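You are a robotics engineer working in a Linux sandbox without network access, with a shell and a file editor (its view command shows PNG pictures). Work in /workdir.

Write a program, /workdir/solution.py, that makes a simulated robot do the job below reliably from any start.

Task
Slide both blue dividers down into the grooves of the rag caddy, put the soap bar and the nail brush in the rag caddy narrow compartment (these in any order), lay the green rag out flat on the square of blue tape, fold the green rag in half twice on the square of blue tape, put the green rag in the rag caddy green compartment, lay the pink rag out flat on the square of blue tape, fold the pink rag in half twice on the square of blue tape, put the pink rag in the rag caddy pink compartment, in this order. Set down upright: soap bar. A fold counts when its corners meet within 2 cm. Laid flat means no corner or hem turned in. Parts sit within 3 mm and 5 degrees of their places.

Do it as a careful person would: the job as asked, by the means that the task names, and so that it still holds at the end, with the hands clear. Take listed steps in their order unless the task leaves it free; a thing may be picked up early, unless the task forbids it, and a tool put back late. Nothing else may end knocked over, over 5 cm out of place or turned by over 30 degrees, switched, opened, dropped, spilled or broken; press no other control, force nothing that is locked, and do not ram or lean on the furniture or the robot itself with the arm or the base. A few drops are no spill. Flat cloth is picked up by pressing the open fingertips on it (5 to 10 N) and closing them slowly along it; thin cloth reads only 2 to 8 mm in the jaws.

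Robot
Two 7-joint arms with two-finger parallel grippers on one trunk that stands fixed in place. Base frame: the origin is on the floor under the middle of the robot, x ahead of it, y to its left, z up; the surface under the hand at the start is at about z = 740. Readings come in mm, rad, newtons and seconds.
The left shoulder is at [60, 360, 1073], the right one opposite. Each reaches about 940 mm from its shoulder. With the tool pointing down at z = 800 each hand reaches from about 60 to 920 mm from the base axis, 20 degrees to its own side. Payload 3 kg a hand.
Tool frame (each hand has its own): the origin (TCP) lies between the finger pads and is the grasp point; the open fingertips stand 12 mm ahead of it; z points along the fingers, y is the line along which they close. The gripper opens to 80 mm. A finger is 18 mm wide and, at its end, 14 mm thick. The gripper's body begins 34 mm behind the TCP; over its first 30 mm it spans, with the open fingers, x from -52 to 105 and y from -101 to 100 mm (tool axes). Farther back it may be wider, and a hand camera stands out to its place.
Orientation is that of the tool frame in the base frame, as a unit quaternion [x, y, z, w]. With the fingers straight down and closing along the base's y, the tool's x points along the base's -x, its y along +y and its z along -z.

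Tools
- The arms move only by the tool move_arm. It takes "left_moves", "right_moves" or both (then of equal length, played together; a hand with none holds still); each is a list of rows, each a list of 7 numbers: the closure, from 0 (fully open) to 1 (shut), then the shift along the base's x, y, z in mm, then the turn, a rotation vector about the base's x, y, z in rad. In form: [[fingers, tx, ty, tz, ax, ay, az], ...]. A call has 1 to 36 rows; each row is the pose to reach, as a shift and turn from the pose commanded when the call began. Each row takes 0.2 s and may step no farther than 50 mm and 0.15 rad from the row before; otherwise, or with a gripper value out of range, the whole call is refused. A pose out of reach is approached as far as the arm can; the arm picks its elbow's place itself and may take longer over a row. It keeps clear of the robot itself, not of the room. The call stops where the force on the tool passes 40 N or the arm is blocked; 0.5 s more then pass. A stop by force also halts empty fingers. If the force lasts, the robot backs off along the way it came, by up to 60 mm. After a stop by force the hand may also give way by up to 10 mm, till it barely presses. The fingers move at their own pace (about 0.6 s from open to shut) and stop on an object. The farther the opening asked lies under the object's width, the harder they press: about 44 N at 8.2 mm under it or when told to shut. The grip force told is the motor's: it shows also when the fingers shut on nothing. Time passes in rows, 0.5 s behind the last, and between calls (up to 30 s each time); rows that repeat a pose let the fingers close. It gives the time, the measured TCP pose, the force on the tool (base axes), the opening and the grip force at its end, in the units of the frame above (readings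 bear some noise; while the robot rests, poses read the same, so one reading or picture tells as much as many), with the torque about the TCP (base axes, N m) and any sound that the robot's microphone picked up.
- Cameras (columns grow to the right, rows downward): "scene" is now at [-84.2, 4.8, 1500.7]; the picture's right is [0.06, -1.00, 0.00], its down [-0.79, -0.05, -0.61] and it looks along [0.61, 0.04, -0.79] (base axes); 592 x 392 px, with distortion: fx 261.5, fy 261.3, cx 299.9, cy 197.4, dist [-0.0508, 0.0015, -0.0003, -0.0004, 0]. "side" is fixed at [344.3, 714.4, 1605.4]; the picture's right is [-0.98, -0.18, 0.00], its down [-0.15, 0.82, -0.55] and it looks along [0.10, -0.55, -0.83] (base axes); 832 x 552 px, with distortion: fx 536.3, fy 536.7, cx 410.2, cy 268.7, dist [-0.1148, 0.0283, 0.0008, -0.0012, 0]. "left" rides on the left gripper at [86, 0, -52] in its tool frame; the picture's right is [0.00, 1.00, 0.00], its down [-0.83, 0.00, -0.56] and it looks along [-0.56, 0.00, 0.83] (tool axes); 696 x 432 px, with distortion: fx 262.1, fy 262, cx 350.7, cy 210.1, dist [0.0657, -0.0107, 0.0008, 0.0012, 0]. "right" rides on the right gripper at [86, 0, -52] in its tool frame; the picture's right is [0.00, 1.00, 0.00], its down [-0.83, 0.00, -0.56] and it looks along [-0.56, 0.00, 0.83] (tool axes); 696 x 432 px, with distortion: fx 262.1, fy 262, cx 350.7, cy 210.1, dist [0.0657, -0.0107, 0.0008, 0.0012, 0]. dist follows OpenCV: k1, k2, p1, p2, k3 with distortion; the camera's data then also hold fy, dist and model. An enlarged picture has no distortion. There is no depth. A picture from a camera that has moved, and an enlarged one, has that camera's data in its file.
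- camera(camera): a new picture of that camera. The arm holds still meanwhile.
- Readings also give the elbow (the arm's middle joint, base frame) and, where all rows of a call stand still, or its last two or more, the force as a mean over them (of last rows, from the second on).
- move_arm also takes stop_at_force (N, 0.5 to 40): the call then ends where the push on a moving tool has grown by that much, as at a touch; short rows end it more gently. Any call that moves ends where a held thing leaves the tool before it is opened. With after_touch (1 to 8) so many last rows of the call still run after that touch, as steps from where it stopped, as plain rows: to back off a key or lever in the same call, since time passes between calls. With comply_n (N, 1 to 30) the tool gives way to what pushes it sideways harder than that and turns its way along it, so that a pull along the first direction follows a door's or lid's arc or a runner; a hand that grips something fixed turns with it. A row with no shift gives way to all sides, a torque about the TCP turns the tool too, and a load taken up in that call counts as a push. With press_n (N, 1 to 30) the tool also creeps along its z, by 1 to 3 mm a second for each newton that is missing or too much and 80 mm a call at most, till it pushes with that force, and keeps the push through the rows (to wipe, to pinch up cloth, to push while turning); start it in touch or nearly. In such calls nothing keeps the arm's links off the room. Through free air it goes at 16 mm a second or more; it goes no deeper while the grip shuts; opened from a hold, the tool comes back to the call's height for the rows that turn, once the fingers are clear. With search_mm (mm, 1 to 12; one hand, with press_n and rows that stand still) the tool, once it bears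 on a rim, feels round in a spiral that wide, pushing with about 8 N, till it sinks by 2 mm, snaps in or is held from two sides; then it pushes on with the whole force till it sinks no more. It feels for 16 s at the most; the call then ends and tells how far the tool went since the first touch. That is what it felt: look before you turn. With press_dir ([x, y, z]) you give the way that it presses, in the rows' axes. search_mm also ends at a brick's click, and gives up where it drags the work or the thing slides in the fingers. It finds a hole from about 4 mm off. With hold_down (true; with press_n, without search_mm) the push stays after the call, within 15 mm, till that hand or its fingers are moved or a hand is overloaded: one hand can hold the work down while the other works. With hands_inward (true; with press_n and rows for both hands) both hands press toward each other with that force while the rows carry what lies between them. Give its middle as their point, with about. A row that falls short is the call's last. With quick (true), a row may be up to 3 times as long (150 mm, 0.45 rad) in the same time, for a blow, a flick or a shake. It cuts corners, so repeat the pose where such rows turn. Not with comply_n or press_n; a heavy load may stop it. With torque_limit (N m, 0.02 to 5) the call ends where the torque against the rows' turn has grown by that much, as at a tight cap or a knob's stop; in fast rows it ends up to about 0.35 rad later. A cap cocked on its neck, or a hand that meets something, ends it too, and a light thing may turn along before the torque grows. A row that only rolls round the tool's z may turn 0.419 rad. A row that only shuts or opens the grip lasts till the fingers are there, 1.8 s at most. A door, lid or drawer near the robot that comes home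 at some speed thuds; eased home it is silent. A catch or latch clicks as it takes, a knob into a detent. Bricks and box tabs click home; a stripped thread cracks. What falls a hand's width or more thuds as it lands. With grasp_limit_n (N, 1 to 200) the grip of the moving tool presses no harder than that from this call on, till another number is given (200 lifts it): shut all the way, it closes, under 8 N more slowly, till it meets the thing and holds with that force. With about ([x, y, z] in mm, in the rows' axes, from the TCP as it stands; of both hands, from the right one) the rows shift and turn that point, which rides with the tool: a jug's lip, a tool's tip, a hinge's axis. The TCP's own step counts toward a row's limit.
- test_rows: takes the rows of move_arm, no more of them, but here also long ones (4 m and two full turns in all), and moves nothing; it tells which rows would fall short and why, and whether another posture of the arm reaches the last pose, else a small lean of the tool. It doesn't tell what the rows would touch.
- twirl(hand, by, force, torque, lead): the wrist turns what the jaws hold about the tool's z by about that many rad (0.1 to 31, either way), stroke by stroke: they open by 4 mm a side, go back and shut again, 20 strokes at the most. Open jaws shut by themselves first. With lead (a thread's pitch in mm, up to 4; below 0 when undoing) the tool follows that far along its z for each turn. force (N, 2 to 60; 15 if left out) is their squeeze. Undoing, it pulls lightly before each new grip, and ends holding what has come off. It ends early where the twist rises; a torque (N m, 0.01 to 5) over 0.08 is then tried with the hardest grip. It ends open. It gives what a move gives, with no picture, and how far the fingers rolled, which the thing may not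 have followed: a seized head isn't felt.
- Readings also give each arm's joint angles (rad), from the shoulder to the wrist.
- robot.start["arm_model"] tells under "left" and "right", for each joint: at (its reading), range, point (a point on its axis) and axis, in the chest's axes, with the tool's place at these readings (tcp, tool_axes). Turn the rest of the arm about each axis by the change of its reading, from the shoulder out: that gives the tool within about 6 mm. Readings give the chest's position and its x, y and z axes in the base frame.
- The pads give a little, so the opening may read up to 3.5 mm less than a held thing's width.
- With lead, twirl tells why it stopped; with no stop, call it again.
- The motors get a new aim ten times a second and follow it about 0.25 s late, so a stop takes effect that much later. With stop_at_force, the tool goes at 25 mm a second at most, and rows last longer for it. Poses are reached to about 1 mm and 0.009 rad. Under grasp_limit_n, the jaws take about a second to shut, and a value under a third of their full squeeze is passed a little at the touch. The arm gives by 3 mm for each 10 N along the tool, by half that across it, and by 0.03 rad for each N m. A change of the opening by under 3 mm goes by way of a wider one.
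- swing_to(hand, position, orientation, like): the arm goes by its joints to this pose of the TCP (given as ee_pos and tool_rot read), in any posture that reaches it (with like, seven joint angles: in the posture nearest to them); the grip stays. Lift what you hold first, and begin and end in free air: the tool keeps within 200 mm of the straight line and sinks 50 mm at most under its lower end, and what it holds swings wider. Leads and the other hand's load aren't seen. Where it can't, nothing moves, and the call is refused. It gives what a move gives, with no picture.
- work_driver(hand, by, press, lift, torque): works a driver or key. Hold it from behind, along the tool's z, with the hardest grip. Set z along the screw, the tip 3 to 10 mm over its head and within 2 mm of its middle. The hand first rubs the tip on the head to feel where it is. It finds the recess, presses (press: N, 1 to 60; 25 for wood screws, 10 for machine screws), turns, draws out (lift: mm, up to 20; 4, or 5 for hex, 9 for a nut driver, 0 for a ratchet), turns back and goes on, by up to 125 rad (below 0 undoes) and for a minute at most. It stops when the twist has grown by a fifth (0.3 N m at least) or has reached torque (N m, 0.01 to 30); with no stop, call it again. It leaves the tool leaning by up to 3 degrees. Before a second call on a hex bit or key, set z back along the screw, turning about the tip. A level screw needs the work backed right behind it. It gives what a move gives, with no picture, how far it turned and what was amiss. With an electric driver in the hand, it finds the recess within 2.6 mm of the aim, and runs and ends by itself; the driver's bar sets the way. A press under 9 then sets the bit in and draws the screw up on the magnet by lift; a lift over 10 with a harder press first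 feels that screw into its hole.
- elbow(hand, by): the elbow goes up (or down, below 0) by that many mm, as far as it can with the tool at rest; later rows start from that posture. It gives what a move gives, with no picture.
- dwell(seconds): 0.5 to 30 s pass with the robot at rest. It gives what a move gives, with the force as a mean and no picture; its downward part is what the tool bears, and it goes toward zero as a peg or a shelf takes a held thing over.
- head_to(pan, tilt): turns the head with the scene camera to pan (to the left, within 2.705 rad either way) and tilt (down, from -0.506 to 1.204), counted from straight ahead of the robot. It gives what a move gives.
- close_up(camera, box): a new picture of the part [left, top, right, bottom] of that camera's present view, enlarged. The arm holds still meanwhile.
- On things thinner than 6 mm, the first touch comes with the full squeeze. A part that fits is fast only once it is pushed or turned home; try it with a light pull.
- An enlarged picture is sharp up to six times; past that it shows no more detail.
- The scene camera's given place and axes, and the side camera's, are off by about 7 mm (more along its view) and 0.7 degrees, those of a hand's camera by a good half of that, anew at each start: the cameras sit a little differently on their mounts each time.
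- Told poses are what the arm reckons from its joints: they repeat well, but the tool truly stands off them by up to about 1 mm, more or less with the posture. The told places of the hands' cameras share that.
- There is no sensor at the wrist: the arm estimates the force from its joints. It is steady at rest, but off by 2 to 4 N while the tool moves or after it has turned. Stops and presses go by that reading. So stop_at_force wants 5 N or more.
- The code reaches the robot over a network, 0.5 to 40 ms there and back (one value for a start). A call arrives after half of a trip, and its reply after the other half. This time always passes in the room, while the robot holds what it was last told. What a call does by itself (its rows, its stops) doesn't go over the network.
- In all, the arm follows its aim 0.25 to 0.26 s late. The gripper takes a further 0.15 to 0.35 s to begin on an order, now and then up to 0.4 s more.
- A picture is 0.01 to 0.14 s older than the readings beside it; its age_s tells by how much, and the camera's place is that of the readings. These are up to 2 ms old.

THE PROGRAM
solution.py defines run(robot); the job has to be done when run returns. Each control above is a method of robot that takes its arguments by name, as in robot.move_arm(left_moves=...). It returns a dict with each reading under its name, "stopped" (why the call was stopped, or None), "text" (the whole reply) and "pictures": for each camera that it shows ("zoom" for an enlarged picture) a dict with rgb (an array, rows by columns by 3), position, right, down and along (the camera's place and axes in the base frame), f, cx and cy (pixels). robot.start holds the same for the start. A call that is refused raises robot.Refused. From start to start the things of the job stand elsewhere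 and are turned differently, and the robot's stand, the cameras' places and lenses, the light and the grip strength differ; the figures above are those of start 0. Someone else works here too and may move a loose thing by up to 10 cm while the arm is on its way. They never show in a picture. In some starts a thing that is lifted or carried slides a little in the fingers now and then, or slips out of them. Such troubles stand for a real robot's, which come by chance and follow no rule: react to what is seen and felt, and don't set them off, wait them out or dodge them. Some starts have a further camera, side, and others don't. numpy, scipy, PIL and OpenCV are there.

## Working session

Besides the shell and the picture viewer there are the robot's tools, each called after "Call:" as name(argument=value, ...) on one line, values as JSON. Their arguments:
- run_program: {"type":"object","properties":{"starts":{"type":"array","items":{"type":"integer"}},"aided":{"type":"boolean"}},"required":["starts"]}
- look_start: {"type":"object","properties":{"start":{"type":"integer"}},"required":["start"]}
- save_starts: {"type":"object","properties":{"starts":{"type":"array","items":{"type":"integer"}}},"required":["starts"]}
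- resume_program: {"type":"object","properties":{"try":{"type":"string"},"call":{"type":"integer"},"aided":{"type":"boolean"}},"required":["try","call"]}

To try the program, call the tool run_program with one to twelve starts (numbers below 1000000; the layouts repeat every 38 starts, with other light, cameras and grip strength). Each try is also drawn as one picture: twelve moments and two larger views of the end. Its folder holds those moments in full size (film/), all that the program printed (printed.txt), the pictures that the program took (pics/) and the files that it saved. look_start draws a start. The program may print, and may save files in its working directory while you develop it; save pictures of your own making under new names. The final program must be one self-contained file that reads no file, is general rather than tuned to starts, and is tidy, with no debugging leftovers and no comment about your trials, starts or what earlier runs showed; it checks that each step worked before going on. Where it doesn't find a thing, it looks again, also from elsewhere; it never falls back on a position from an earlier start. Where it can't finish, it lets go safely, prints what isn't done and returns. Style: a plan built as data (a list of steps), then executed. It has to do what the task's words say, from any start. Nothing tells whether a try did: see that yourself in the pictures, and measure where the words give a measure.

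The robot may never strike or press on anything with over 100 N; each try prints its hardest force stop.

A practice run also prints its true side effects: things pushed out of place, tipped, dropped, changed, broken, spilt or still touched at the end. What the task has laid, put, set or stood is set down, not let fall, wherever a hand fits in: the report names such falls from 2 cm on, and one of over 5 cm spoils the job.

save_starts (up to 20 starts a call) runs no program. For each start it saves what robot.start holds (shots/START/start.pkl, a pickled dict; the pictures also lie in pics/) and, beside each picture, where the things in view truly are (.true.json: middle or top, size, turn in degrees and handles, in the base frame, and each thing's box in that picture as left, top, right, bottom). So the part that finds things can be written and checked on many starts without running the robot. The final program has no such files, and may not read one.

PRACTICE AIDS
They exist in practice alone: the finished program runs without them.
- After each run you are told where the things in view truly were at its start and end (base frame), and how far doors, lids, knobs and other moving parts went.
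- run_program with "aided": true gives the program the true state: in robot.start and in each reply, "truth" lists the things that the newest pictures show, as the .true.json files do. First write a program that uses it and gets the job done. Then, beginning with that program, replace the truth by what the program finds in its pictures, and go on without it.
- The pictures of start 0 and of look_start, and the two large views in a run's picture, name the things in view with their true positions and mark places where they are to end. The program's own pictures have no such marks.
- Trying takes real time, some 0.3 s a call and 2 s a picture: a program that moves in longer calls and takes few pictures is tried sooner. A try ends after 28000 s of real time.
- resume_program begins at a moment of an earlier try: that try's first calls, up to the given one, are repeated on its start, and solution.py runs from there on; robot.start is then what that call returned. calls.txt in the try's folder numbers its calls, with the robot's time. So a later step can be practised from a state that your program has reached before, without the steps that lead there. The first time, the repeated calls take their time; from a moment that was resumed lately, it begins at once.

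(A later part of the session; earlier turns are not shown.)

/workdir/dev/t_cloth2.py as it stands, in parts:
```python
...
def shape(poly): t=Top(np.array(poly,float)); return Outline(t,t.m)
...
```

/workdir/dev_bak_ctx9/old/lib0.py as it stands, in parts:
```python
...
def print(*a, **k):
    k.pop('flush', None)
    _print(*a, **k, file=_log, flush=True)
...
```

```bash
cd /workdir/runs; for d in 043_start*; do echo "## $d"; awk '/in half again/{f=1} /=====/&&!/in half again/{f=0} f' $d/log.txt | grep -E "pinched|FOLD2|pressed" | sed -E 's/p\[[^]]*\] y[-0-9.]+ //g; s/ +/ /g' | cut -c1-170; done
```

```text
## 043_start38
915s c471 pressed | l F[ 1.8 -0.4 6. ] w55.7 | r F[-0.2 -1.1 8.6] w56.2
919s c472 pinched | l F[2.8 1.4 9.2] w3.8 | r F[ 2.8 2.9 10. ] w9.4
923s c474 pressed | r F[ 0.2 3. 10.4] w61.2
929s c475 pinched | r F[1.8 3.6 8.5] w5.0
958s c493 FOLD2 green spread 24.6 [[3, 31, 1], [-8, 28, 1], [-12, 19, 3], [-15, 15, 6]] top 760.0 open 0.28
1302s c671 pressed | l F[-1.6 -1.9 14.2] w55.7 | r F[-1.2 1.4 9.2] w55.8
1305s c672 pinched | l F[ 1.4 -1.8 11.1] w3.5 | r F[-0.5 3.4 8.6] w3.4
1335s c686 FOLD2 green spread 29.6 [[-23, 2, 1], [1, 17, 1], [-23, 0, 4], [-17, 7, 6]] top 766.0 open 0.28
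## 043_start39
759s c402 pressed | l F[1. 1.2 9.3] w56.0 | r F[-0.1 5.8 15.3] w55.5
762s c403 pinched | l F[3.1 1. 9.6] w9.9 | r F[ 1.4 9. 13.1] w11.0
766s c405 pressed | l F[ 1.8 3.1 11.1] w62.2 | r F[ 0.9 6.4 14.2] w62.1
772s c406 pinched | l F[4.7 0.2 8.5] w7.2 | r F[ 1.2 7.9 14.1] w5.4
798s c417 FOLD2 green spread 43.6 [[-1, 20, 1], [-17, 10, 2], [-39, -1, 5], [-20, 13, 15]] top 768.0 open 0.27
1003s c523 pressed | l F[-0.1 3.5 11.6] w55.7 | r F[-0.3 3.5 18. ] w55.8
1006s c524 pinched | l F[ 3.8 4.2 10.5] w4.0 | r F[ 2.6 6.9 13.6] w4.2
1032s c535 FOLD2 green spread 27.7 [[-9, 15, 1], [-1, 16, 1], [-13, 9, 3], [-23, 0, 6]] top 758.0 open 0.28
## 043_start40
707s c357 pressed | l F[-1.7 0.2 8.7] w56.5 | r F[-1.8 -1.6 12.6] w55.8
709s c358 pinched | l F[ 1.8 -1.5 8.8] w7.5 | r F[-1.6 -0.2 15.2] w6.8
736s c369 FOLD2 green spread 42.5 [[-17, 4, 1], [3, 30, 2], [-27, 0, 4], [-22, 15, 5]] top 768.0 open 0.28
1219s c625 pressed | l F[-1.2 0.2 8. ] w55.5 | r F[-1.8 -0.4 17.8] w55.5
1225s c626 pinched | l F[-0.1 -2.7 6.2] w8.0 | r F[-2.7 2. 17.5] w4.2
1251s c638 FOLD2 green spread 31.8 [[-13, 3, 1], [2, 22, 3], [-21, 0, 3], [-9, 15, 5]] top 772.0 open 0.26
## 043_start42
448s c235 pressed | l F[-2.7 0. 9.7] w56.3 | r F[-1.9 -1.2 9.5] w55.6
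450s c236 pinched | l F[-2. -3. 8.3] w3.2 | r F[-2.9 1.4 8.1] w4.0
455s c238 pressed | l F[-4. 1. 12.8] w62.1
461s c239 pinched | l F[-2.7 -0.3 10.7] w4.7
489s c252 FOLD2 green spread 18.2 [[-9, 8, 1], [-3, 0, 1], [-19, -1, 1], [-5, 3, 12]] top 757.0 open 0.27
## 043_start43
## 043_start45
748s c387 pressed | l F[-4. 4.5 9.6] w55.6 | r F[-0.7 -2. 12.5] w55.4
754s c388 pinched | l F[-0.9 3.9 9.4] w5.0 | r F[0.8 0.5 8.2] w8.5
758s c390 pressed | r F[-2.6 -0.5 12.8] w62.0
761s c391 pinched | r F[-0.9 0.8 12.8] w4.2
788s c404 FOLD2 green spread 24.2 [[-13, 17, 6], [-18, 8, 6], [1, 21, 7], [-18, 6, 8]] top 761.0 open 0.28
## 043_start47
766s c415 pressed | l F[1.7 0.1 6.6] w55.9 | r F[-1.1 -1.5 13.6] w55.9
768s c416 pinched | l F[ 7.1 -0.6 6.2] w3.4 | r F[-2.3 -1.5 15. ] w6.5
789s c425 FOLD2 green spread 35.4 [[-12, 8, 1], [2, 29, 1], [-15, -2, 2], [-3, 1, 3]] top 779.0 open 0.26
## 043_start48
525s c274 pressed | l F[-2.9 2. 16. ] w55.9 | r F[-3. -1.4 11.9] w55.7
527s c275 pinched | l F[-1.7 2.2 13.6] w3.0 | r F[-2.4 -4.1 11.9] w8.6
533s c277 pressed | l F[-3. 3.8 17.5] w61.9 | r F[-2.8 -2.1 11. ] w62.1
538s c278 pinched | l F[-2.5 -1.7 13.9] w4.0 | r F[ 0.2 -1.7 10.2] w5.9
577s c304 FOLD2 green spread 31.8 [[-10, 45, 1], [-18, 19, 1], [-23, 16, 2], [1, 35, 3]] top 765.0 open 0.28
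## 043_start50
457s c249 pressed | l F[-3.9 2.2 8. ] w56.3 | r F[-2.2 0. 12. ] w55.7
462s c250 pinched | l F[0.1 2.3 6.9] w4.2 | r F[-2.6 2.1 10.9] w7.7
488s c261 FOLD2 green spread 38.4 [[2, 19, 1], [-29, 0, 1], [-10, 21, 1], [-30, -2, 4]] top 767.0 open 0.27
## 043_start52
812s c412 pressed | l F[-2.1 0.8 8.8] w55.6 | r F[-5. -5.4 12.6] w55.4
817s c413 pinched | l F[ 1.1 -1.7 5.9] w3.4 | r F[-3.9 -5.2 11.7] w6.5
842s c425 FOLD2 green spread 21.2 [[-8, 25, 1], [4, 15, 1], [-13, 19, 3], [-15, 6, 4]] top 771.0 open 0.28
1161s c594 pressed | l F[-2.7 0.8 8. ] w56.0 | r F[-5.1 -2.7 14.6] w55.6
1163s c595 pinched | l F[ 0.3 -1.6 6.8] w3.8 | r F[-6. -4.3 14.8] w4.9
1191s c605 FOLD2 green spread 23.8 [[-7, 5, 1], [1, 9, 2], [2, 27, 2], [1, 21, 3]] top 761.0 open 0.27
## 043_start55
1146s c586 pressed | l F[-5.8 3.6 7.9] w56.2 | r F[-2.5 -1.6 9.1] w55.8
1151s c587 pinched | l F[-1.1 1.8 7.6] w3.9 | r F[-3.1 -0.3 7.9] w10.1
1155s c589 pressed | r F[-3.4 -2.6 12.4] w62.4
1161s c590 pinched | r F[ 1.6 -0.4 10.7] w4.3
1186s c601 FOLD2 green spread 30.4 [[-34, -2, 1], [-15, 17, 1], [-37, -4, 2], [-24, 8, 5]] top 768.0 open 0.27
## 043_start56
453s c239 pressed | l F[-2. 0.9 4.5] w55.9 | r F[-1.6 1.5 8.9] w55.9
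459s c240 pinched | l F[ 1.1 -1.9 5.4] w3.8 | r F[-2.9 1.2 10.8] w8.7
464s c242 pressed | r F[-2.8 1.9 10.4] w61.9
469s c243 pinched | r F[-0.5 3.1 9.9] w6.5
494s c255 FOLD2 green spread 37.8 [[2, 30, 1], [-10, 13, 1], [-21, 0, 2], [-7, 25, 3]] top 758.0 open 0.28
```

```bash
cd /workdir/dev; cat mont.py; python3 - <<'EOF'
import glob,cv2,numpy as np,re
fs=[]
for d in sorted(glob.glob('/workdir/runs/043_start*')):
    fs+=sorted(glob.glob(d+'/d*_pack.jpg'),key=lambda f:int(re.search(r'/d(\d+)_',f)[1]))
print(len(fs))
ims=[]
for f in fs:
    im=cv2.resize(cv2.imread(f),(300,300)); cv2.putText(im,f.split('start')[1][:2],(5,20),0,0.7,(0,0,255),2); ims.append(im)
while len(ims)%6: ims.append(np.zeros_like(ims[0]))
cv2.imwrite('/tmp/m.png',np.vstack([np.hstack(ims[i:i+6]) for i in range(0,len(ims),6)]))
EOF
```

```text
import sys,cv2,numpy as np
def mont(files,cols=2,w=696,out='/tmp/m.png',label=True):
    ims=[]
    for f in files:
        im=cv2.imread(f) if isinstance(f,str) else f
        h=int(round(im.shape[0]*w/im.shape[1]))
        im=cv2.resize(im,(w,h),interpolation=cv2.INTER_AREA if im.shape[1]>w else cv2.INTER_CUBIC)
        if label and isinstance(f,str):
            p=f.split('/'); t=(p[-3][:3]+p[-3][9:] if len(p)>2 and p[-2] in('pics','film') else '')+' '+p[-1][:-4]
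            cv2.putText(im,t,(4,14),0,0.5,(0,0,0),3);cv2.putText(im,t,(4,14),0,0.5,(0,255,255),1)
        ims.append(im)
    rows=[]
    for i in range(0,len(ims),cols):
        r=ims[i:i+cols]; H=max(x.shape[0] for x in r)
        r=[np.pad(x,((0,H-x.shape[0]),(0,0),(0,0))) for x in r]+[np.zeros((H,w,3),np.uint8)]*(cols-len(r))
        rows.append(np.hstack(r))
    cv2.imwrite(out,np.vstack(rows))
if __name__=='__main__':
    mont(sys.argv[3:],int(sys.argv[1]),int(sys.argv[2]))
23
```

View /tmp/m.png

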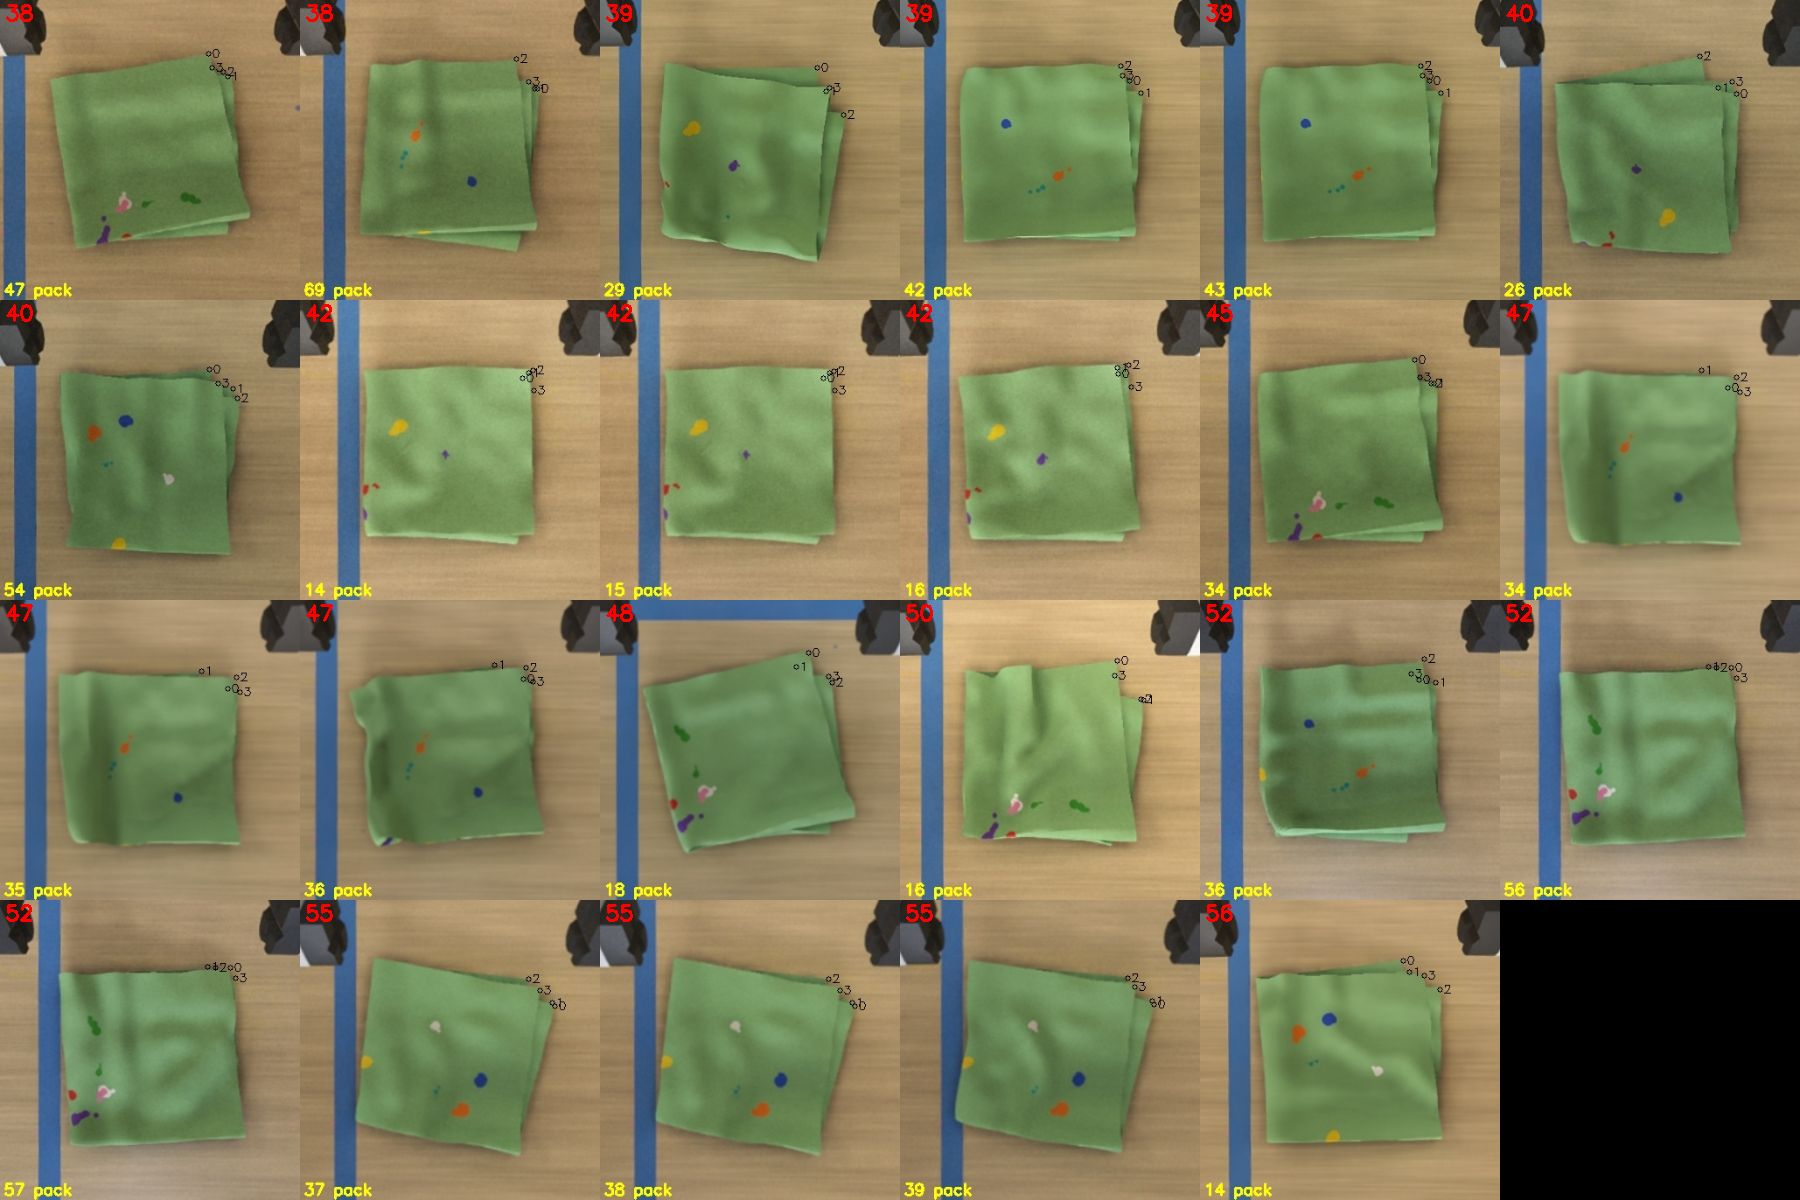

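```bash
cd /workdir/dev; cat > t_m.py <<'EOF'
import glob,cv2,numpy as np,re,sys
run,pat,cols,px=sys.argv[1],sys.argv[2],int(sys.argv[3]),int(sys.argv[4])
ims=[]
for a in sys.argv[5:]:
    s,_,r=a.partition(':')
    fs=sorted([f for f in glob.glob(f'/workdir/runs/{run}_start{s}/d*.jpg') if re.search(pat,f.split('/')[-1])],key=lambda f:int(re.search(r'/d(\d+)_',f)[1]))
    if r:
        lo,hi=map(int,r.split('-')); fs=fs[lo:hi]
    for f in fs:
        im=cv2.imread(f); k=px/max(im.shape[:2]); im=cv2.resize(im,None,fx=k,fy=k,interpolation=cv2.INTER_AREA)
        im=np.pad(im,((0,px-im.shape[0]),(0,px-im.shape[1]),(0,0))); cv2.putText(im,s,(5,20),0,0.7,(0,0,255),2); ims.append(im)
while len(ims)%cols: ims.append(np.zeros_like(ims[0]))
cv2.imwrite('/tmp/m.png',np.vstack([np.hstack(ims[i:i+cols]) for i in range(0,len(ims),cols)]))
EOF
python3 t_m.py 043 outline 6 300 38:1-16 52:1-10
```

```text
(no output)
```

View /tmp/m.png

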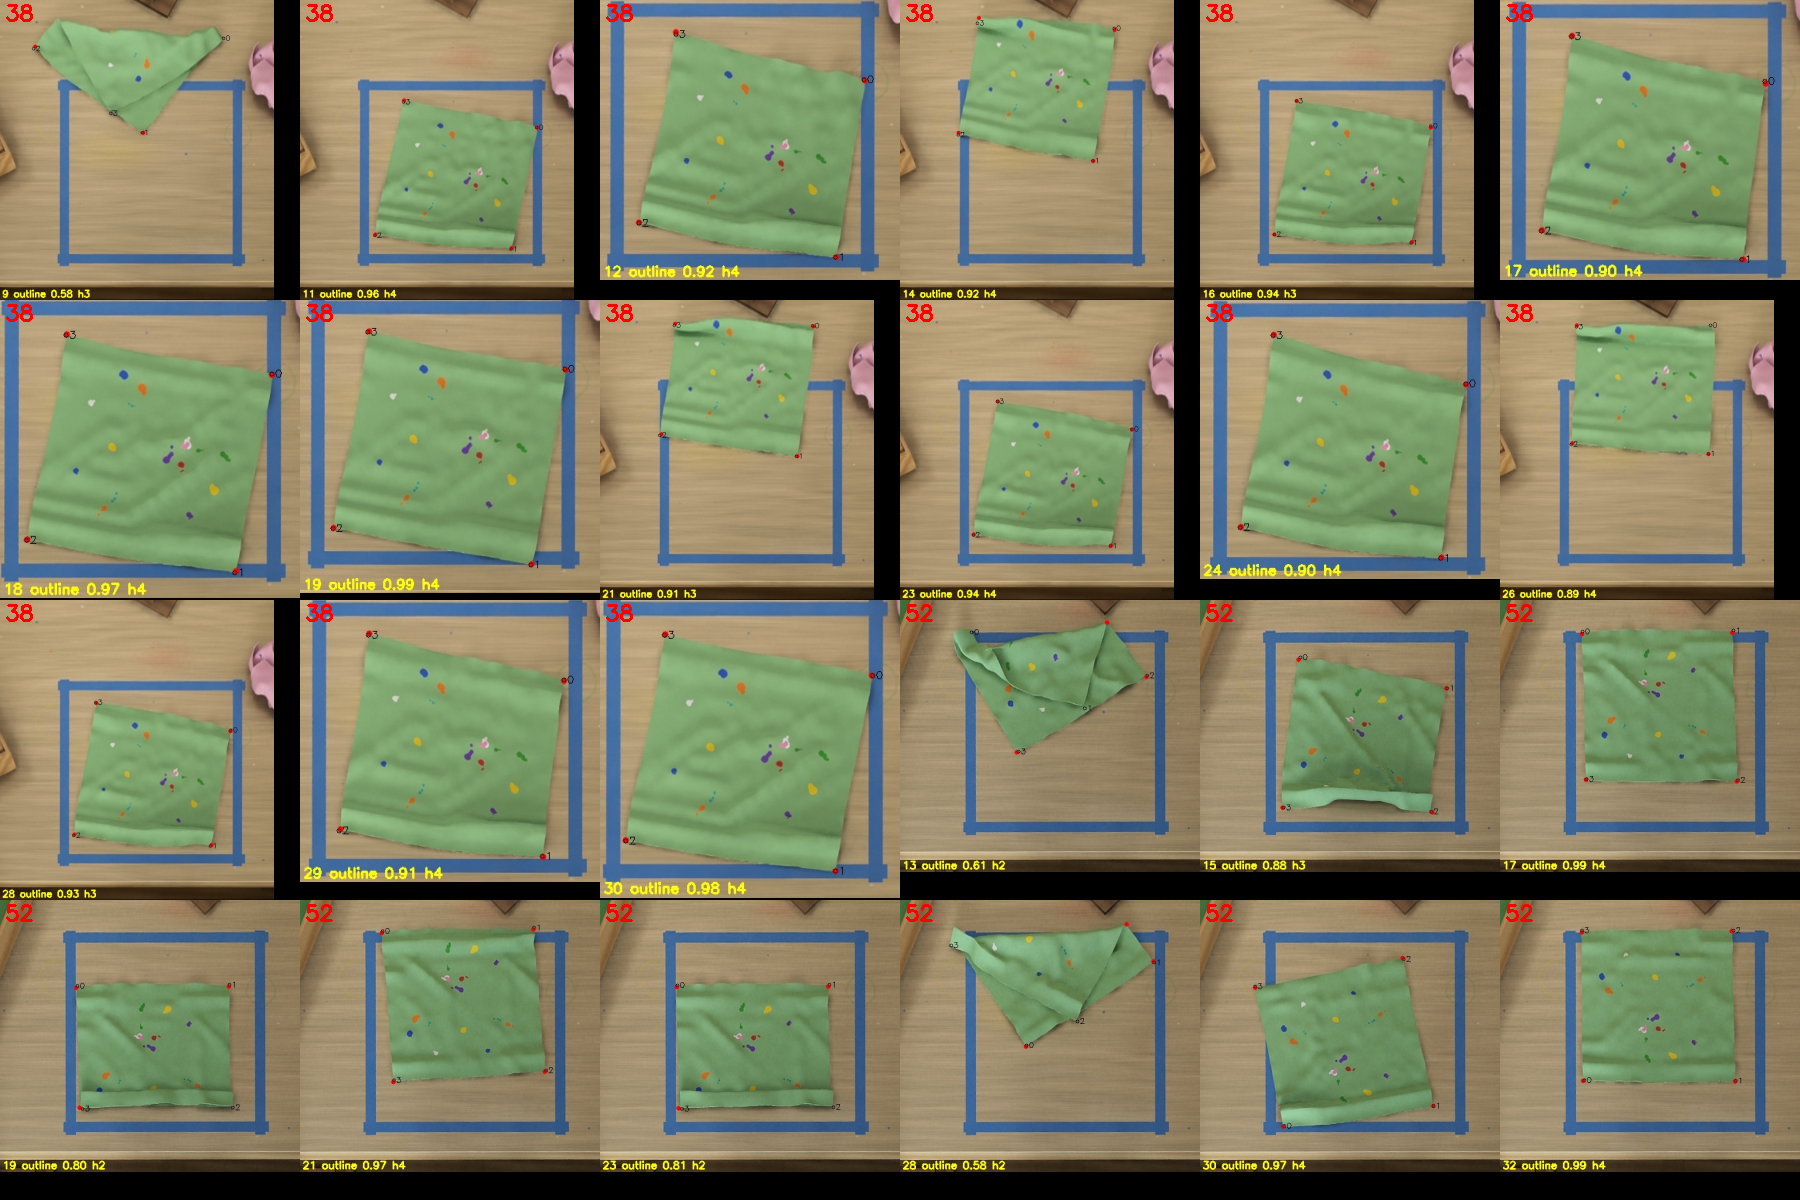

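```bash
cd /workdir/dev; cat res.sh res_run.py mkres.py b.sh; python3 tr2.py 036 | cut -c1-420; ls ../runs | tail -70 | tr '\n' ' '
```

```text
#!/bin/bash
cd /workdir/dev; e=$1; shift; python3 mkres.py "$@" > res_run.py; python3 build.py p1_base.py dbg.py p2_rig.py p3_fit.py p4_cal.py p5_slide.py p6_parts.py p6_recover.py $(ls p7_*.py p8_*.py 2>/dev/null) xlib.py $e res_run.py; python3 lint.py
_STATES = {313.4: ('036:2:158', {'fix': {'left': [0.004706589255412701, -0.0010571253733147833, 0.0054523829142139385, -0.110120632370593, -0.2100926912242362, 2.2557035482488224], 'right': [0.0052096464170807814, -0.0016773059332157471, 0.0031352272733228227, -3.5187024992577474, -1.2837559624010344, -2.6018445876515544], 'scene': [-0.004325480299879177, 0.005212444230498308, 0.02152410261422707, 10.920247388018055, -7.287484042079932, 7.72675371386264]}, 'wood': {'left': [0.1792621612548828, -0.35091638565063477], 'right': [0.21446895599365234, -0.36216115951538086], 'scene': [0.15853357315063477, -0.34435606002807617]}, 'posture': {'left': [0.466, 0.293, 0.103, 1.897, -0.037, 0.953, 0.585], 'right': [0.024, -0.398, 0.01, 2.595, 0.005, 0.944, 0.031]}, 'gap': {'left': float(80.0), 'right': float(24.0)}, 'square': [439.94081783530936, -139.19956978589835, 0.0031987711019719595], 'things': [([457.91200049160335, 326.2880749873531, 3.1315461409105105], [420.6870755562056, 227.05347217870244, 3.126218627321475]), ([835.6166384408094, -301.57156294552976, 0.7112601662404311], [695.5483481757684, -161.67452679454018, 0.7085981421979095])]})}

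def run(robot):
    dbg_truth(robot.start)
    job = Job(robot); rig = job.rig
    tag, st = _STATES[min(_STATES, key=lambda t: abs(t - robot.start['clock']))]
    rig.fix = {k: np.array(v) for k, v in st['fix'].items()}; rig.wood = {k: np.array(v) for k, v in st['wood'].items()}
    rig.posture = st['posture']; job.square = np.array(st['square'])
    rig.gap = {h: (0.0 if rig.reading[h + '_grip_force'] > 5 else rig.width(h)) for h in HANDS}
    for t, (p, h) in zip((job.caddy, job.board), st['things']):
        t.pose, t.home = (None if v is None else np.array(v) for v in (p, h))
    rig.look('scene'); dbg_state(job); _G['states']['local'] = 1 if 0 else None; del _G['states']['local']
    try: exp(job, tag)
    except Exception:
        import traceback; log(traceback.format_exc()); print('CRASH')
    log('done')

import sys,pickle,re
states={}
for a in sys.argv[1:]:
    run,st,call=a.split(':')[:3]; d=f'/workdir/runs/{run}_start{st}'
    S=pickle.load(open(d+'/states.pkl','rb')); ks=[k for k in S if k<=int(call)]; s=S[max(ks)] if ks and 'local' not in S else S[max(S)]
    t=[float(l.split()[1]) for l in open(d+'/calls.txt') if l.split()[0]==call][0]
    states[t]=(a,s)
print('_STATES =',repr(states).replace('np.float64','float'))
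print('''
def run(robot):
    dbg_truth(robot.start)
    job = Job(robot); rig = job.rig
    tag, st = _STATES[min(_STATES, key=lambda t: abs(t - robot.start['clock']))]
    rig.fix = {k: np.array(v) for k, v in st['fix'].items()}; rig.wood = {k: np.array(v) for k, v in st['wood'].items()}
    rig.posture = st['posture']; job.square = np.array(st['square'])
    rig.gap = {h: (0.0 if rig.reading[h + '_grip_force'] > 5 else rig.width(h)) for h in HANDS}
    for t, (p, h) in zip((job.caddy, job.board), st['things']):
        t.pose, t.home = (None if v is None else np.array(v) for v in (p, h))
    rig.look('scene'); dbg_state(job); _G['states']['local'] = 1 if 0 else None; del _G['states']['local']
    try: exp(job, tag)
    except Exception:
        import traceback; log(traceback.format_exc()); print('CRASH')
    log('done')
''')
#!/bin/bash
cd /workdir/dev; python3 build.py p1_base.py dbg.py p2_rig.py p3_fit.py p4_cal.py p5_slide.py p6_parts.py p6_recover.py $(ls p7_*.py p8_*.py 2>/dev/null) ${1:-p9_plan.py} p9_run.py
## 036_start0  |c46 25c4h0 STOPc48 L314 t(28,82,144) L327 t(53,70,93) |c105 57c2h1 R-1 STOPc112 DROPc112 |c120 96c3h2 R-1 |c132 97c3h2 R-1 |c144 97c3h2 R-1 STOPc147 DROPc148 |c158 37c2h0 L201 t(20,71,79) L326 t(76,87,117) |c218 62c3h0 STOPc224 DROPc225 STOPc227 |c236 34c1h0 L289 t(28,84,95) L332 t(62,78,88) |c295 45c2h0 STOPc301 STOPc303 DROPc303 STOPc305 |c314 28c1h0 L302 t(34,81,113) L317 t(25,81,150) L327 tX L329 
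## 036_start2  |c45 27c4h0 STOPc51 STOPc53 DROPc53 STOPc55 |c64 35c4h0 L266 t(32,49,122) L323 t(20,82,121) |c124 72c3h2 R-1 |c135 92c3h2 R-1 |c146 96c4h4 |c152 100c4h4 STOPc155 |c158 100c4h4 F1[ 5. -1. 8.][ 6. -0. 2.] FOLD2c182=14.2 STOWEDc192=252.8 |c194 36c3h0 L329 t(26,110,130) L333 t(56,66,119) |c254 69c2h1 R-1 |c265 87c3h2 R-1 STOPc267 STOPc270 DROPc272 |c280 88c3h2 R-1 |c291 88c3h2 R-1 STOPc294 |c302 87c3h2 R-1
## 036_start3  |c35 23c1h0 STOPc41 STOPc43 DROPc43 STOPc45 |c54 28c1h0 L235 t(23,124,137) L280 t(35,62,67) L333 t(59,68,96) |c138 53c1h0 L302 t(28,76,144) L326 t(86,89,94) |c198 43c1h0 L314 t(28,67,83) L324 t(62,81,91) |c258 55c2h1 R-1 STOPc265 DROPc265 |c275 36c1h0 L239 t(35,54,132) L328 t(69,79,107) |c334 57c2h1 R-1 |c345 95c4h4 |c351 100c4h4 F1[ 6. 5.1 11. ][4. 0. 3.] FOLD2c375=30.3 DROPc381 |c385 28c2h0 L172 t(62
## 036_start4  |c35 29c4h0 L288 t(23,76,167) L330 t(68,76,94) |c94 42c1h0 L334 t(21,127,134) L339 t(56,66,73) |c153 56c2h1 R-1 |c164 89c2h1 R-1 |c176 95c1h0 L320 t(27,81,99) L323 t(76,82,88) |c235 54c1h0 L301 t(21,127,141) L319 t(60,106,120) |c295 51c0h0 L322 t(23,125,126) L321 t(93,104,109) |c354 34c0h0 L310 t(29,140,149) L335 t(76,86,107) |c413 64c1h0 L297 t(21,110,137) L316 t(20,126,136) L335 t(76,81,106) |c498 65
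## 036_start6  |c45 27c2h0 L232 t(28,46,169) L291 t(39,56,139) L314 tX L318 tX L319 t(62,72,114) |c177 60c6h0 L303 t(31,88,145) L311 t(27,91,126) L311 tX L318 tX L321 t(46,75,130) |c307 74c2h1 R-1 |c318 93c4h4 STOPc321 |c324 98c4h4 |c330 100c4h4 F1[5. 3.1 0. ][7. 1.1 0. ] FOLD2c354=34.7 STOWEDc364=132.7 |c366 38c3h0 L354 t(82,93,122) STOPc395 DROPc395 |c404 35c1h0 L310 t(20,97,105) L317 t(27,82,153) L326 STOPc479 t(6
## 036_start7  |c44 25c2h0 STOPc50 STOPc52 DROPc52 STOPc54 |c63 23c1h0 L226 t(18,57,111) L333 t(62,79,87) |c123 54c2h0 L284 t(20,103,148) L326 t(80,81,148) |c182 36c1h0 L322 STOPc204 t(24,122,146) L332 t(60,81,114) |c241 52c1h0 L323 t(23,97,143) L330 t(60,75,82) |c300 40c2h0 L278 t(37,125,185) L319 t(20,114,145) L325 t(62,84,110) |c386 50c1h0 L315 t(19,136,141) L330 t(59,96,97) |c445 53c0h0 L328 t(19,144,152) L339 t(
## 036_start9  STOPc47 STOPc55 STOPc63 STOPc71 STOPc79 STOPc87 TROUBLE
## 036_start10  |c45 27c3h0 L288 tX L299 tX L306 t(26,85,167) L320 t(59,69,71) |c151 50c0h0 L303 t(21,89,128) L328 t(42,58,123) |c210 43c0h0 L275 t(5,169,173) L309 t(25,153,182) DROPc270 |c278 31c1h0 STOPc284 DROPc285 STOPc287 |c296 26c2h0 L262 t(30,71,177) L332 t(69,77,101) |c356 63c3h1 R-1 |c367 92c4h3 R-1 STOPc370 |c378 85c4h2 R-1 |c389 92c3h2 R-1 |c401 94c3h2 R-1 |c412 94c3h2 R-1 STOPc415 STOPc421 |c423 95c2h1 R-
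025_start50 026_start50 027_start50 028_start10 029_start0 029_start11 029_start4 029_start8 030_start0 031_start0 032_start0 032_start4 033_start1 033_start11 033_start2 033_start3 033_start4 033_start5 033_start8 034_start3 035_start1 035_start5 036_start0 036_start10 036_start2 036_start3 036_start4 036_start6 036_start7 036_start9 037_start0 038_start2 039_start2 040_start2 041_start0 041_start10 041_start12 041_start13 041_start14 041_start15 041_start2 041_start3 041_start5 041_start6 041_start7 041_start9 042_start0 042_start10 042_start13 042_start15 042_start16 042_start17 042_start18 042_start19 042_start3 042_start5 042_start7 042_start9 043_start38 043_start39 043_start40 043_start42 043_start43 043_start45 043_start47 043_start48 043_start50 043_start52 043_start55 043_start56 
```

```bash
cd /workdir/dev; cat p2_rig.py
```

```text
# ---------------------------------------------------------------- the robot

NEAREST, FARTHEST, STRETCHED = 340.0, 770.0, 795.0
TRAVEL = TABLE + 150
AT_EASE = [-0.4, -0.1, 0.4, 2.0, 0.0, 1.3, -0.1]


def reach_of(hand, xy):
    return norm(np.asarray(xy)[:2] - SHOULDER[hand])


def reaches(hand, xy, near=NEAREST, far=FARTHEST):
    return near <= reach_of(hand, xy) <= far


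def within_reach(hand, xy):
    outward = np.asarray(xy)[:2] - SHOULDER[hand]
    return SHOULDER[hand] + unit(outward) * np.clip(norm(outward), NEAREST + 20, FARTHEST - 20)


def eased(hand, xy, radius=NEAREST):
    """The place, moved ahead as far as it takes to keep the radius from the shoulder."""
    aside = xy[1] - SHOULDER[hand][1]
    return vec(max(xy[0], SHOULDER[hand][0] + math.sqrt(max(radius ** 2 - aside ** 2, 0))), xy[1])


def middle_yaw(hand, xy):
    """The yaw at which the last joint is in the middle of its range."""
    return bearing(np.asarray(xy)[:2] - SHOULDER[hand]) - SIGN[hand] * math.pi / 4


def wrist_room(hand, xy, yaw):
    return 2.86 - abs(yaw - middle_yaw(hand, xy))


def easy_yaw(hand, xy, yaw, period=math.pi):
    """Of the yaws that are the same but for the period, the one that suits the wrist best."""
    best = middle_yaw(hand, xy) + SIGN[hand] * (0.38 if period < 4 else 0.0)
    return best + wrap(yaw - best, period)


def facing(hand):
    """The yaw at which a hand closes along x and its camera looks toward the other hand."""
    return -SIGN[hand] * QUARTER


def lean(hand, xy, yaw):
    """Pitch and roll that stretch the arm's reach to a far point, or ease the elbow at a near one."""
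    outward = np.asarray(xy)[:2] - SHOULDER[hand]
    amount = np.interp(norm(outward), (240, 330, 780, 835, 880), (-0.3, 0, 0, 0.22, 0.55))
    ahead = heading(yaw)
    return {"pitch": -amount * unit(outward) @ ahead, "roll": amount * unit(outward) @ left_of(ahead)}


def attitude(yaw, pitch, roll):
    """Fingers down and closing across the heading yaw; pitch leans the tips toward the hand's camera."""
    return turn([0, 0, yaw]) @ turn([roll, 0, 0]) @ turn([0, pitch, 0]) @ DOWN


def angles_of(axes):
    yaw, roll, pitch = Rotation.from_matrix(axes @ DOWN).as_euler("ZXY")
    return yaw, pitch, roll


class Aim:
    """A waypoint of one hand; what is left out stays as it is.

    pace is the longest step of a row, and rows the least count of them; a gentle move starts and ends softly."""

    def __init__(self, place=None, yaw=None, pitch=None, roll=None, gap=None, pace=48.0, rows=1, gentle=False):
        self.values = list([None] * 3 if place is None else place) + [yaw, pitch, roll, gap]
        self.pace, self.rows, self.gentle = pace, rows, gentle

    def after(self, before):
        return np.array([b if v is None else v for v, b in zip(self.values, before)], float)


def height(z, **options):
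    return Aim((None, None, z), **options)


def parking(hand):
    return vec(580, SIGN[hand] * 385, TABLE + 410)


class Arm:
    """An arm's joints. They follow the tool by the least motion, so the way of the elbow can be foreseen."""

    def __init__(self, start, hand):
        model, chest = start["arm_model"][hand], frame(start["chest position"], np.transpose(start["chest axes"]))
        self.hand, self.zero, self.limits = hand, np.array(model["at"]), np.transpose(model["range"])
        self.points = carried(chest, model["point"])
        self.axes = np.array([chest[:3, :3] @ unit(axis) for axis in model["axis"]])
        self.tool = chest @ frame(model["tcp"], np.transpose(model["tool_axes"]))

    def chain(self, joints):
        """A point on each joint's axis, the axes, and the tool's frame."""
        moved, points, axes = np.eye(4), [], []
        for point, axis, rotation in zip(self.points, self.axes, turn(self.axes * (joints - self.zero)[:, None])):
            points.append(carried(moved, point))
            axes.append(moved[:3, :3] @ axis)
            moved = moved @ frame(point - rotation @ point, rotation)
        return np.array(points), np.array(axes), moved @ self.tool

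    def follow(self, joints, tool):
        points, axes, now = self.chain(joints)
        slopes = np.r_[np.cross(axes, now[:3, 3] - points).T / 1000, axes.T]
        miss = np.r_[(tool[:3, 3] - now[:3, 3]) / 1000, rotvec_of(tool[:3, :3] @ now[:3, :3].T)]
        return joints + np.clip(slopes.T @ np.linalg.solve(slopes @ slopes.T + 1e-4 * np.eye(6), miss), -0.6, 0.6)

    def elbow(self, joints):
        """The elbow's place, and how far it stands outward of the upright plane through shoulder and wrist."""
        points = self.chain(joints)[0]
        outward = SIGN[self.hand] * left_of(unit(points[5, :2] - points[0, :2]))
        return points[3], (points[3, :2] - points[0, :2]) @ outward

    def manages(self, *states):
        """Whether it gets from its parking place through the states with room in all joints and a bent wrist."""
        joints, before = np.array(AT_EASE), np.r_[parking(self.hand), 0, 0, 0]
        for state in states:
            for step in np.linspace(before, state, 9)[[*range(1, 9), 8]]:
                joints = self.follow(joints, frame(step[:3], attitude(*step[3:])))
            if self.cramped(joints) or joints[5] < 0.3 or joints[3] < 0.5:
                return False
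            before = state
        return True

    def cramped(self, joints):
        return (joints < self.limits[0] + 0.1).any() or (joints > self.limits[1] - 0.1).any()

    def strays(self, joints, wall):
        place, swivel = self.elbow(joints)
        return place[1] < wall + 115 or abs(swivel) > (60 if self.cramped(joints) else 190)


class Rig:
    """The arms and cameras, in absolute poses: place, yaw, pitch, roll and the gap between the fingers."""

    def __init__(self, robot):
        self.robot = robot
        self.reading = robot.start
        self.arms = {hand: Arm(robot.start, hand) for hand in HANDS}
        self.wall = -540.0
        self.gap = {hand: self.width(hand) for hand in HANDS}
        self.fix = {camera: np.zeros(6) for camera in HANDS + ("scene",)}
        self.wood, self.wide = {}, {}
        for camera in self.fix:
            if camera not in robot.start["pictures"]: continue  #D
            self.wide[camera] = View(robot.start["pictures"][camera], camera, self.fix[camera])
            self.wood[camera] = self.wide[camera].wood = wood_tint(self.wide[camera])

    def place(self, hand):
        return np.array(self.reading[hand + "_ee_pos"], float)

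    def tool(self, hand):
        return frame(self.place(hand), Rotation.from_quat(self.reading[hand + "_tool_rot"]).as_matrix())

    def force(self, hand):
        return np.array(self.reading[hand + "_contact_force"], float)

    def width(self, hand):
        return float(self.reading[hand + "_width"])

    def joints(self, hand):
        return np.array(self.reading[hand + "_joint angles"], float)

    def state(self, hand):
        """Place, yaw, pitch, roll and gap; the last joint tells which way round the yaw has gone."""
        yaw, pitch, roll = angles_of(self.tool(hand)[:3, :3])
        rough = bearing(self.place(hand)[:2] - SHOULDER[hand]) + SIGN[hand] * self.joints(hand)[6]
        return np.r_[self.place(hand), rough + wrap(yaw - rough), pitch, roll, self.gap[hand]]

    def call(self, control, **arguments):
        reply = getattr(self.robot, control)(**arguments)
        if "left_ee_pos" in reply:
            self.reading = reply
        dbg_reply(self, control, reply)  #D
        return reply

    def clear_rows(self, hand, track):
        """How many rows of a track the arm can follow before its elbow strays. Raises the elbow first if that may help."""
        arm = self.arms[hand]
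        for raised in (False, True):
            joints = self.joints(hand)
            for count, state in enumerate(track):
                joints = arm.follow(joints, frame(state[:3], attitude(*state[3:6])))
                if arm.strays(joints, self.wall):
                    break
            else:
                return len(track)
            log('   strays', hand, count, 'of', len(track), arm.elbow(joints), joints.round(2).tolist(), 'now', arm.elbow(self.joints(hand))[1].round())  #D
            if raised or abs(arm.elbow(self.joints(hand))[1]) < 20:
                return max(count, 3)
            self.call("elbow", hand=hand, by=300)

    def move(self, paths, rest=0, **options):
        """Takes each hand in paths through its list of aims, in step. Returns why it stopped, or None."""
        tracks = {hand: [self.state(hand)] for hand in paths}
        for index in range(max(len(path) for path in paths.values())):
            aims = {hand: path[index] if index < len(path) else Aim() for hand, path in paths.items()}
            changes = {hand: aim.after(tracks[hand][-1]) - tracks[hand][-1] for hand, aim in aims.items()}
            gentle = any(aim.gentle for aim in aims.values())
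            steps = max(max(norm(c[:3]) / aims[h].pace, (norm(c[3:5]) + abs(c[5])) / 0.14) for h, c in changes.items())
            count = max(math.ceil(steps * (1.9 if gentle else 1)), *(aim.rows for aim in aims.values()))
            shares = np.arange(1, count + 1) / count
            if gentle:
                shares = shares ** 3 * (10 - 15 * shares + 6 * shares ** 2)
            for hand, track in tracks.items():
                track += list(track[-1] + shares[:, None] * changes[hand])
        for track in tracks.values():
            track += [track[-1]] * rest
        while any(len(track) > 1 for track in tracks.values()):
            count, rows = min(self.clear_rows(hand, track[1:37]) for hand, track in tracks.items()), {}
            for hand, track in tracks.items():
                origin, part = track[0], track[1:count + 1]
                del track[:len(part)]
                rows[hand + "_moves"] = [
                    [float(np.clip(1 - s[6] / 80, 0, 1)), *(s[:3] - origin[:3]).tolist(),
                     *rotvec_of(attitude(*s[3:6]) @ attitude(*origin[3:6]).T).tolist()] for s in part]
                self.gap[hand] = part[-1][6]
            stopped = self.call("move_arm", **rows, **options)["stopped"]
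            if stopped:
                return stopped
        return None

    def go(self, hand, *aims, **options):
        return self.move({hand: list(aims)}, **options)

    def aim_at(self, hand, tool, **options):
        """The aim that brings the tool to a frame, by the shorter way round."""
        yaw, pitch, roll = angles_of(tool[:3, :3])
        return Aim(tool[:3, 3], easy_yaw(hand, tool[:3, 3], yaw, 2 * math.pi), pitch, roll, **options)

    def travel(self, hand, xy, z, yaw, pitch=0.0, roll=0.0, gap=None, pace=48.0):
        """Rises clear of the things on the table, crosses over and comes down at the place."""
        start = self.place(hand)
        level = max(z, min(start[2], TRAVEL + 60), TRAVEL if norm(start[:2] - xy[:2]) > 30 else 0)
        aims = [height(level, pace=pace)] if start[2] < level - 20 and start[2] < TRAVEL else []
        middle = (start[:2] + xy[:2]) / 2
        if reach_of(hand, middle) < NEAREST and norm(start[:2] - xy[:2]) > 150:
            aims.append(Aim(at(within_reach(hand, middle), level), pace=pace))
        aims.append(Aim(at(xy, level), yaw, pitch, roll, gap, pace))
        if level > z:
            aims.append(height(z, pace=pace))
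        return self.go(hand, *aims, rest=1)

    def park(self, *hands):
        """Raises the hands out of the scene camera's way and brings strayed elbows back."""
        spots = {hand: parking(hand) for hand in hands or HANDS}
        away = [hand for hand, spot in spots.items() if norm(self.place(hand) - spot) > 15]
        if away:
            self.move({h: [Aim(at(eased(h, self.place(h)), max(self.place(h)[2], TRAVEL))),
                           Aim(at(eased(h, self.place(h)[:2] + (0, SIGN[h] * 70)), max(self.place(h)[2], TRAVEL + 60))),
                           Aim(spots[h], 0, 0, 0)] for h in away})
        for hand in away:
            if np.abs(self.joints(hand) - AT_EASE).max() > 0.45:
                try:
                    self.call("swing_to", hand=hand, position=spots[hand].tolist(), orientation=[0, 1, 0, 0], like=AT_EASE)
                except self.robot.Refused:
                    pass

    def look(self, camera):
        picture = self.call("camera", camera=camera)["pictures"][camera]
        self.wide[camera] = View(picture, camera, self.fix[camera], self.wood[camera])
        return self.wide[camera]

    def zoom(self, camera, points):
        """A close-up that takes in the points. A hand's camera must have had a look from its present pose."""
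        wide = self.wide[camera]
        wide.correct(self.fix[camera])
        pixels = wide.project(points).reshape(-1, 2)
        low, high = pixels.min(axis=0), pixels.max(axis=0)
        half = wide.size / 2 * np.clip(np.max((high - low + 4) / wide.size), 1 / 6, 1)
        middle = np.clip((low + high) / 2, half, wide.size - half)
        box = [int(v) for v in np.r_[np.floor(middle - half), np.floor(middle + half)]]
        picture = self.call("close_up", camera=camera, box=box)["pictures"]["zoom"]
        return View(picture, camera, self.fix[camera], self.wood[camera])

    def overview(self, low, high):
        """The scene camera's close-up of a part of the table."""
        low, high = np.asarray(low, float), np.asarray(high, float)
        return self.zoom("scene", box_corners(at((high - low) / 2, 15), at((low + high) / 2, TABLE + 15)))
```

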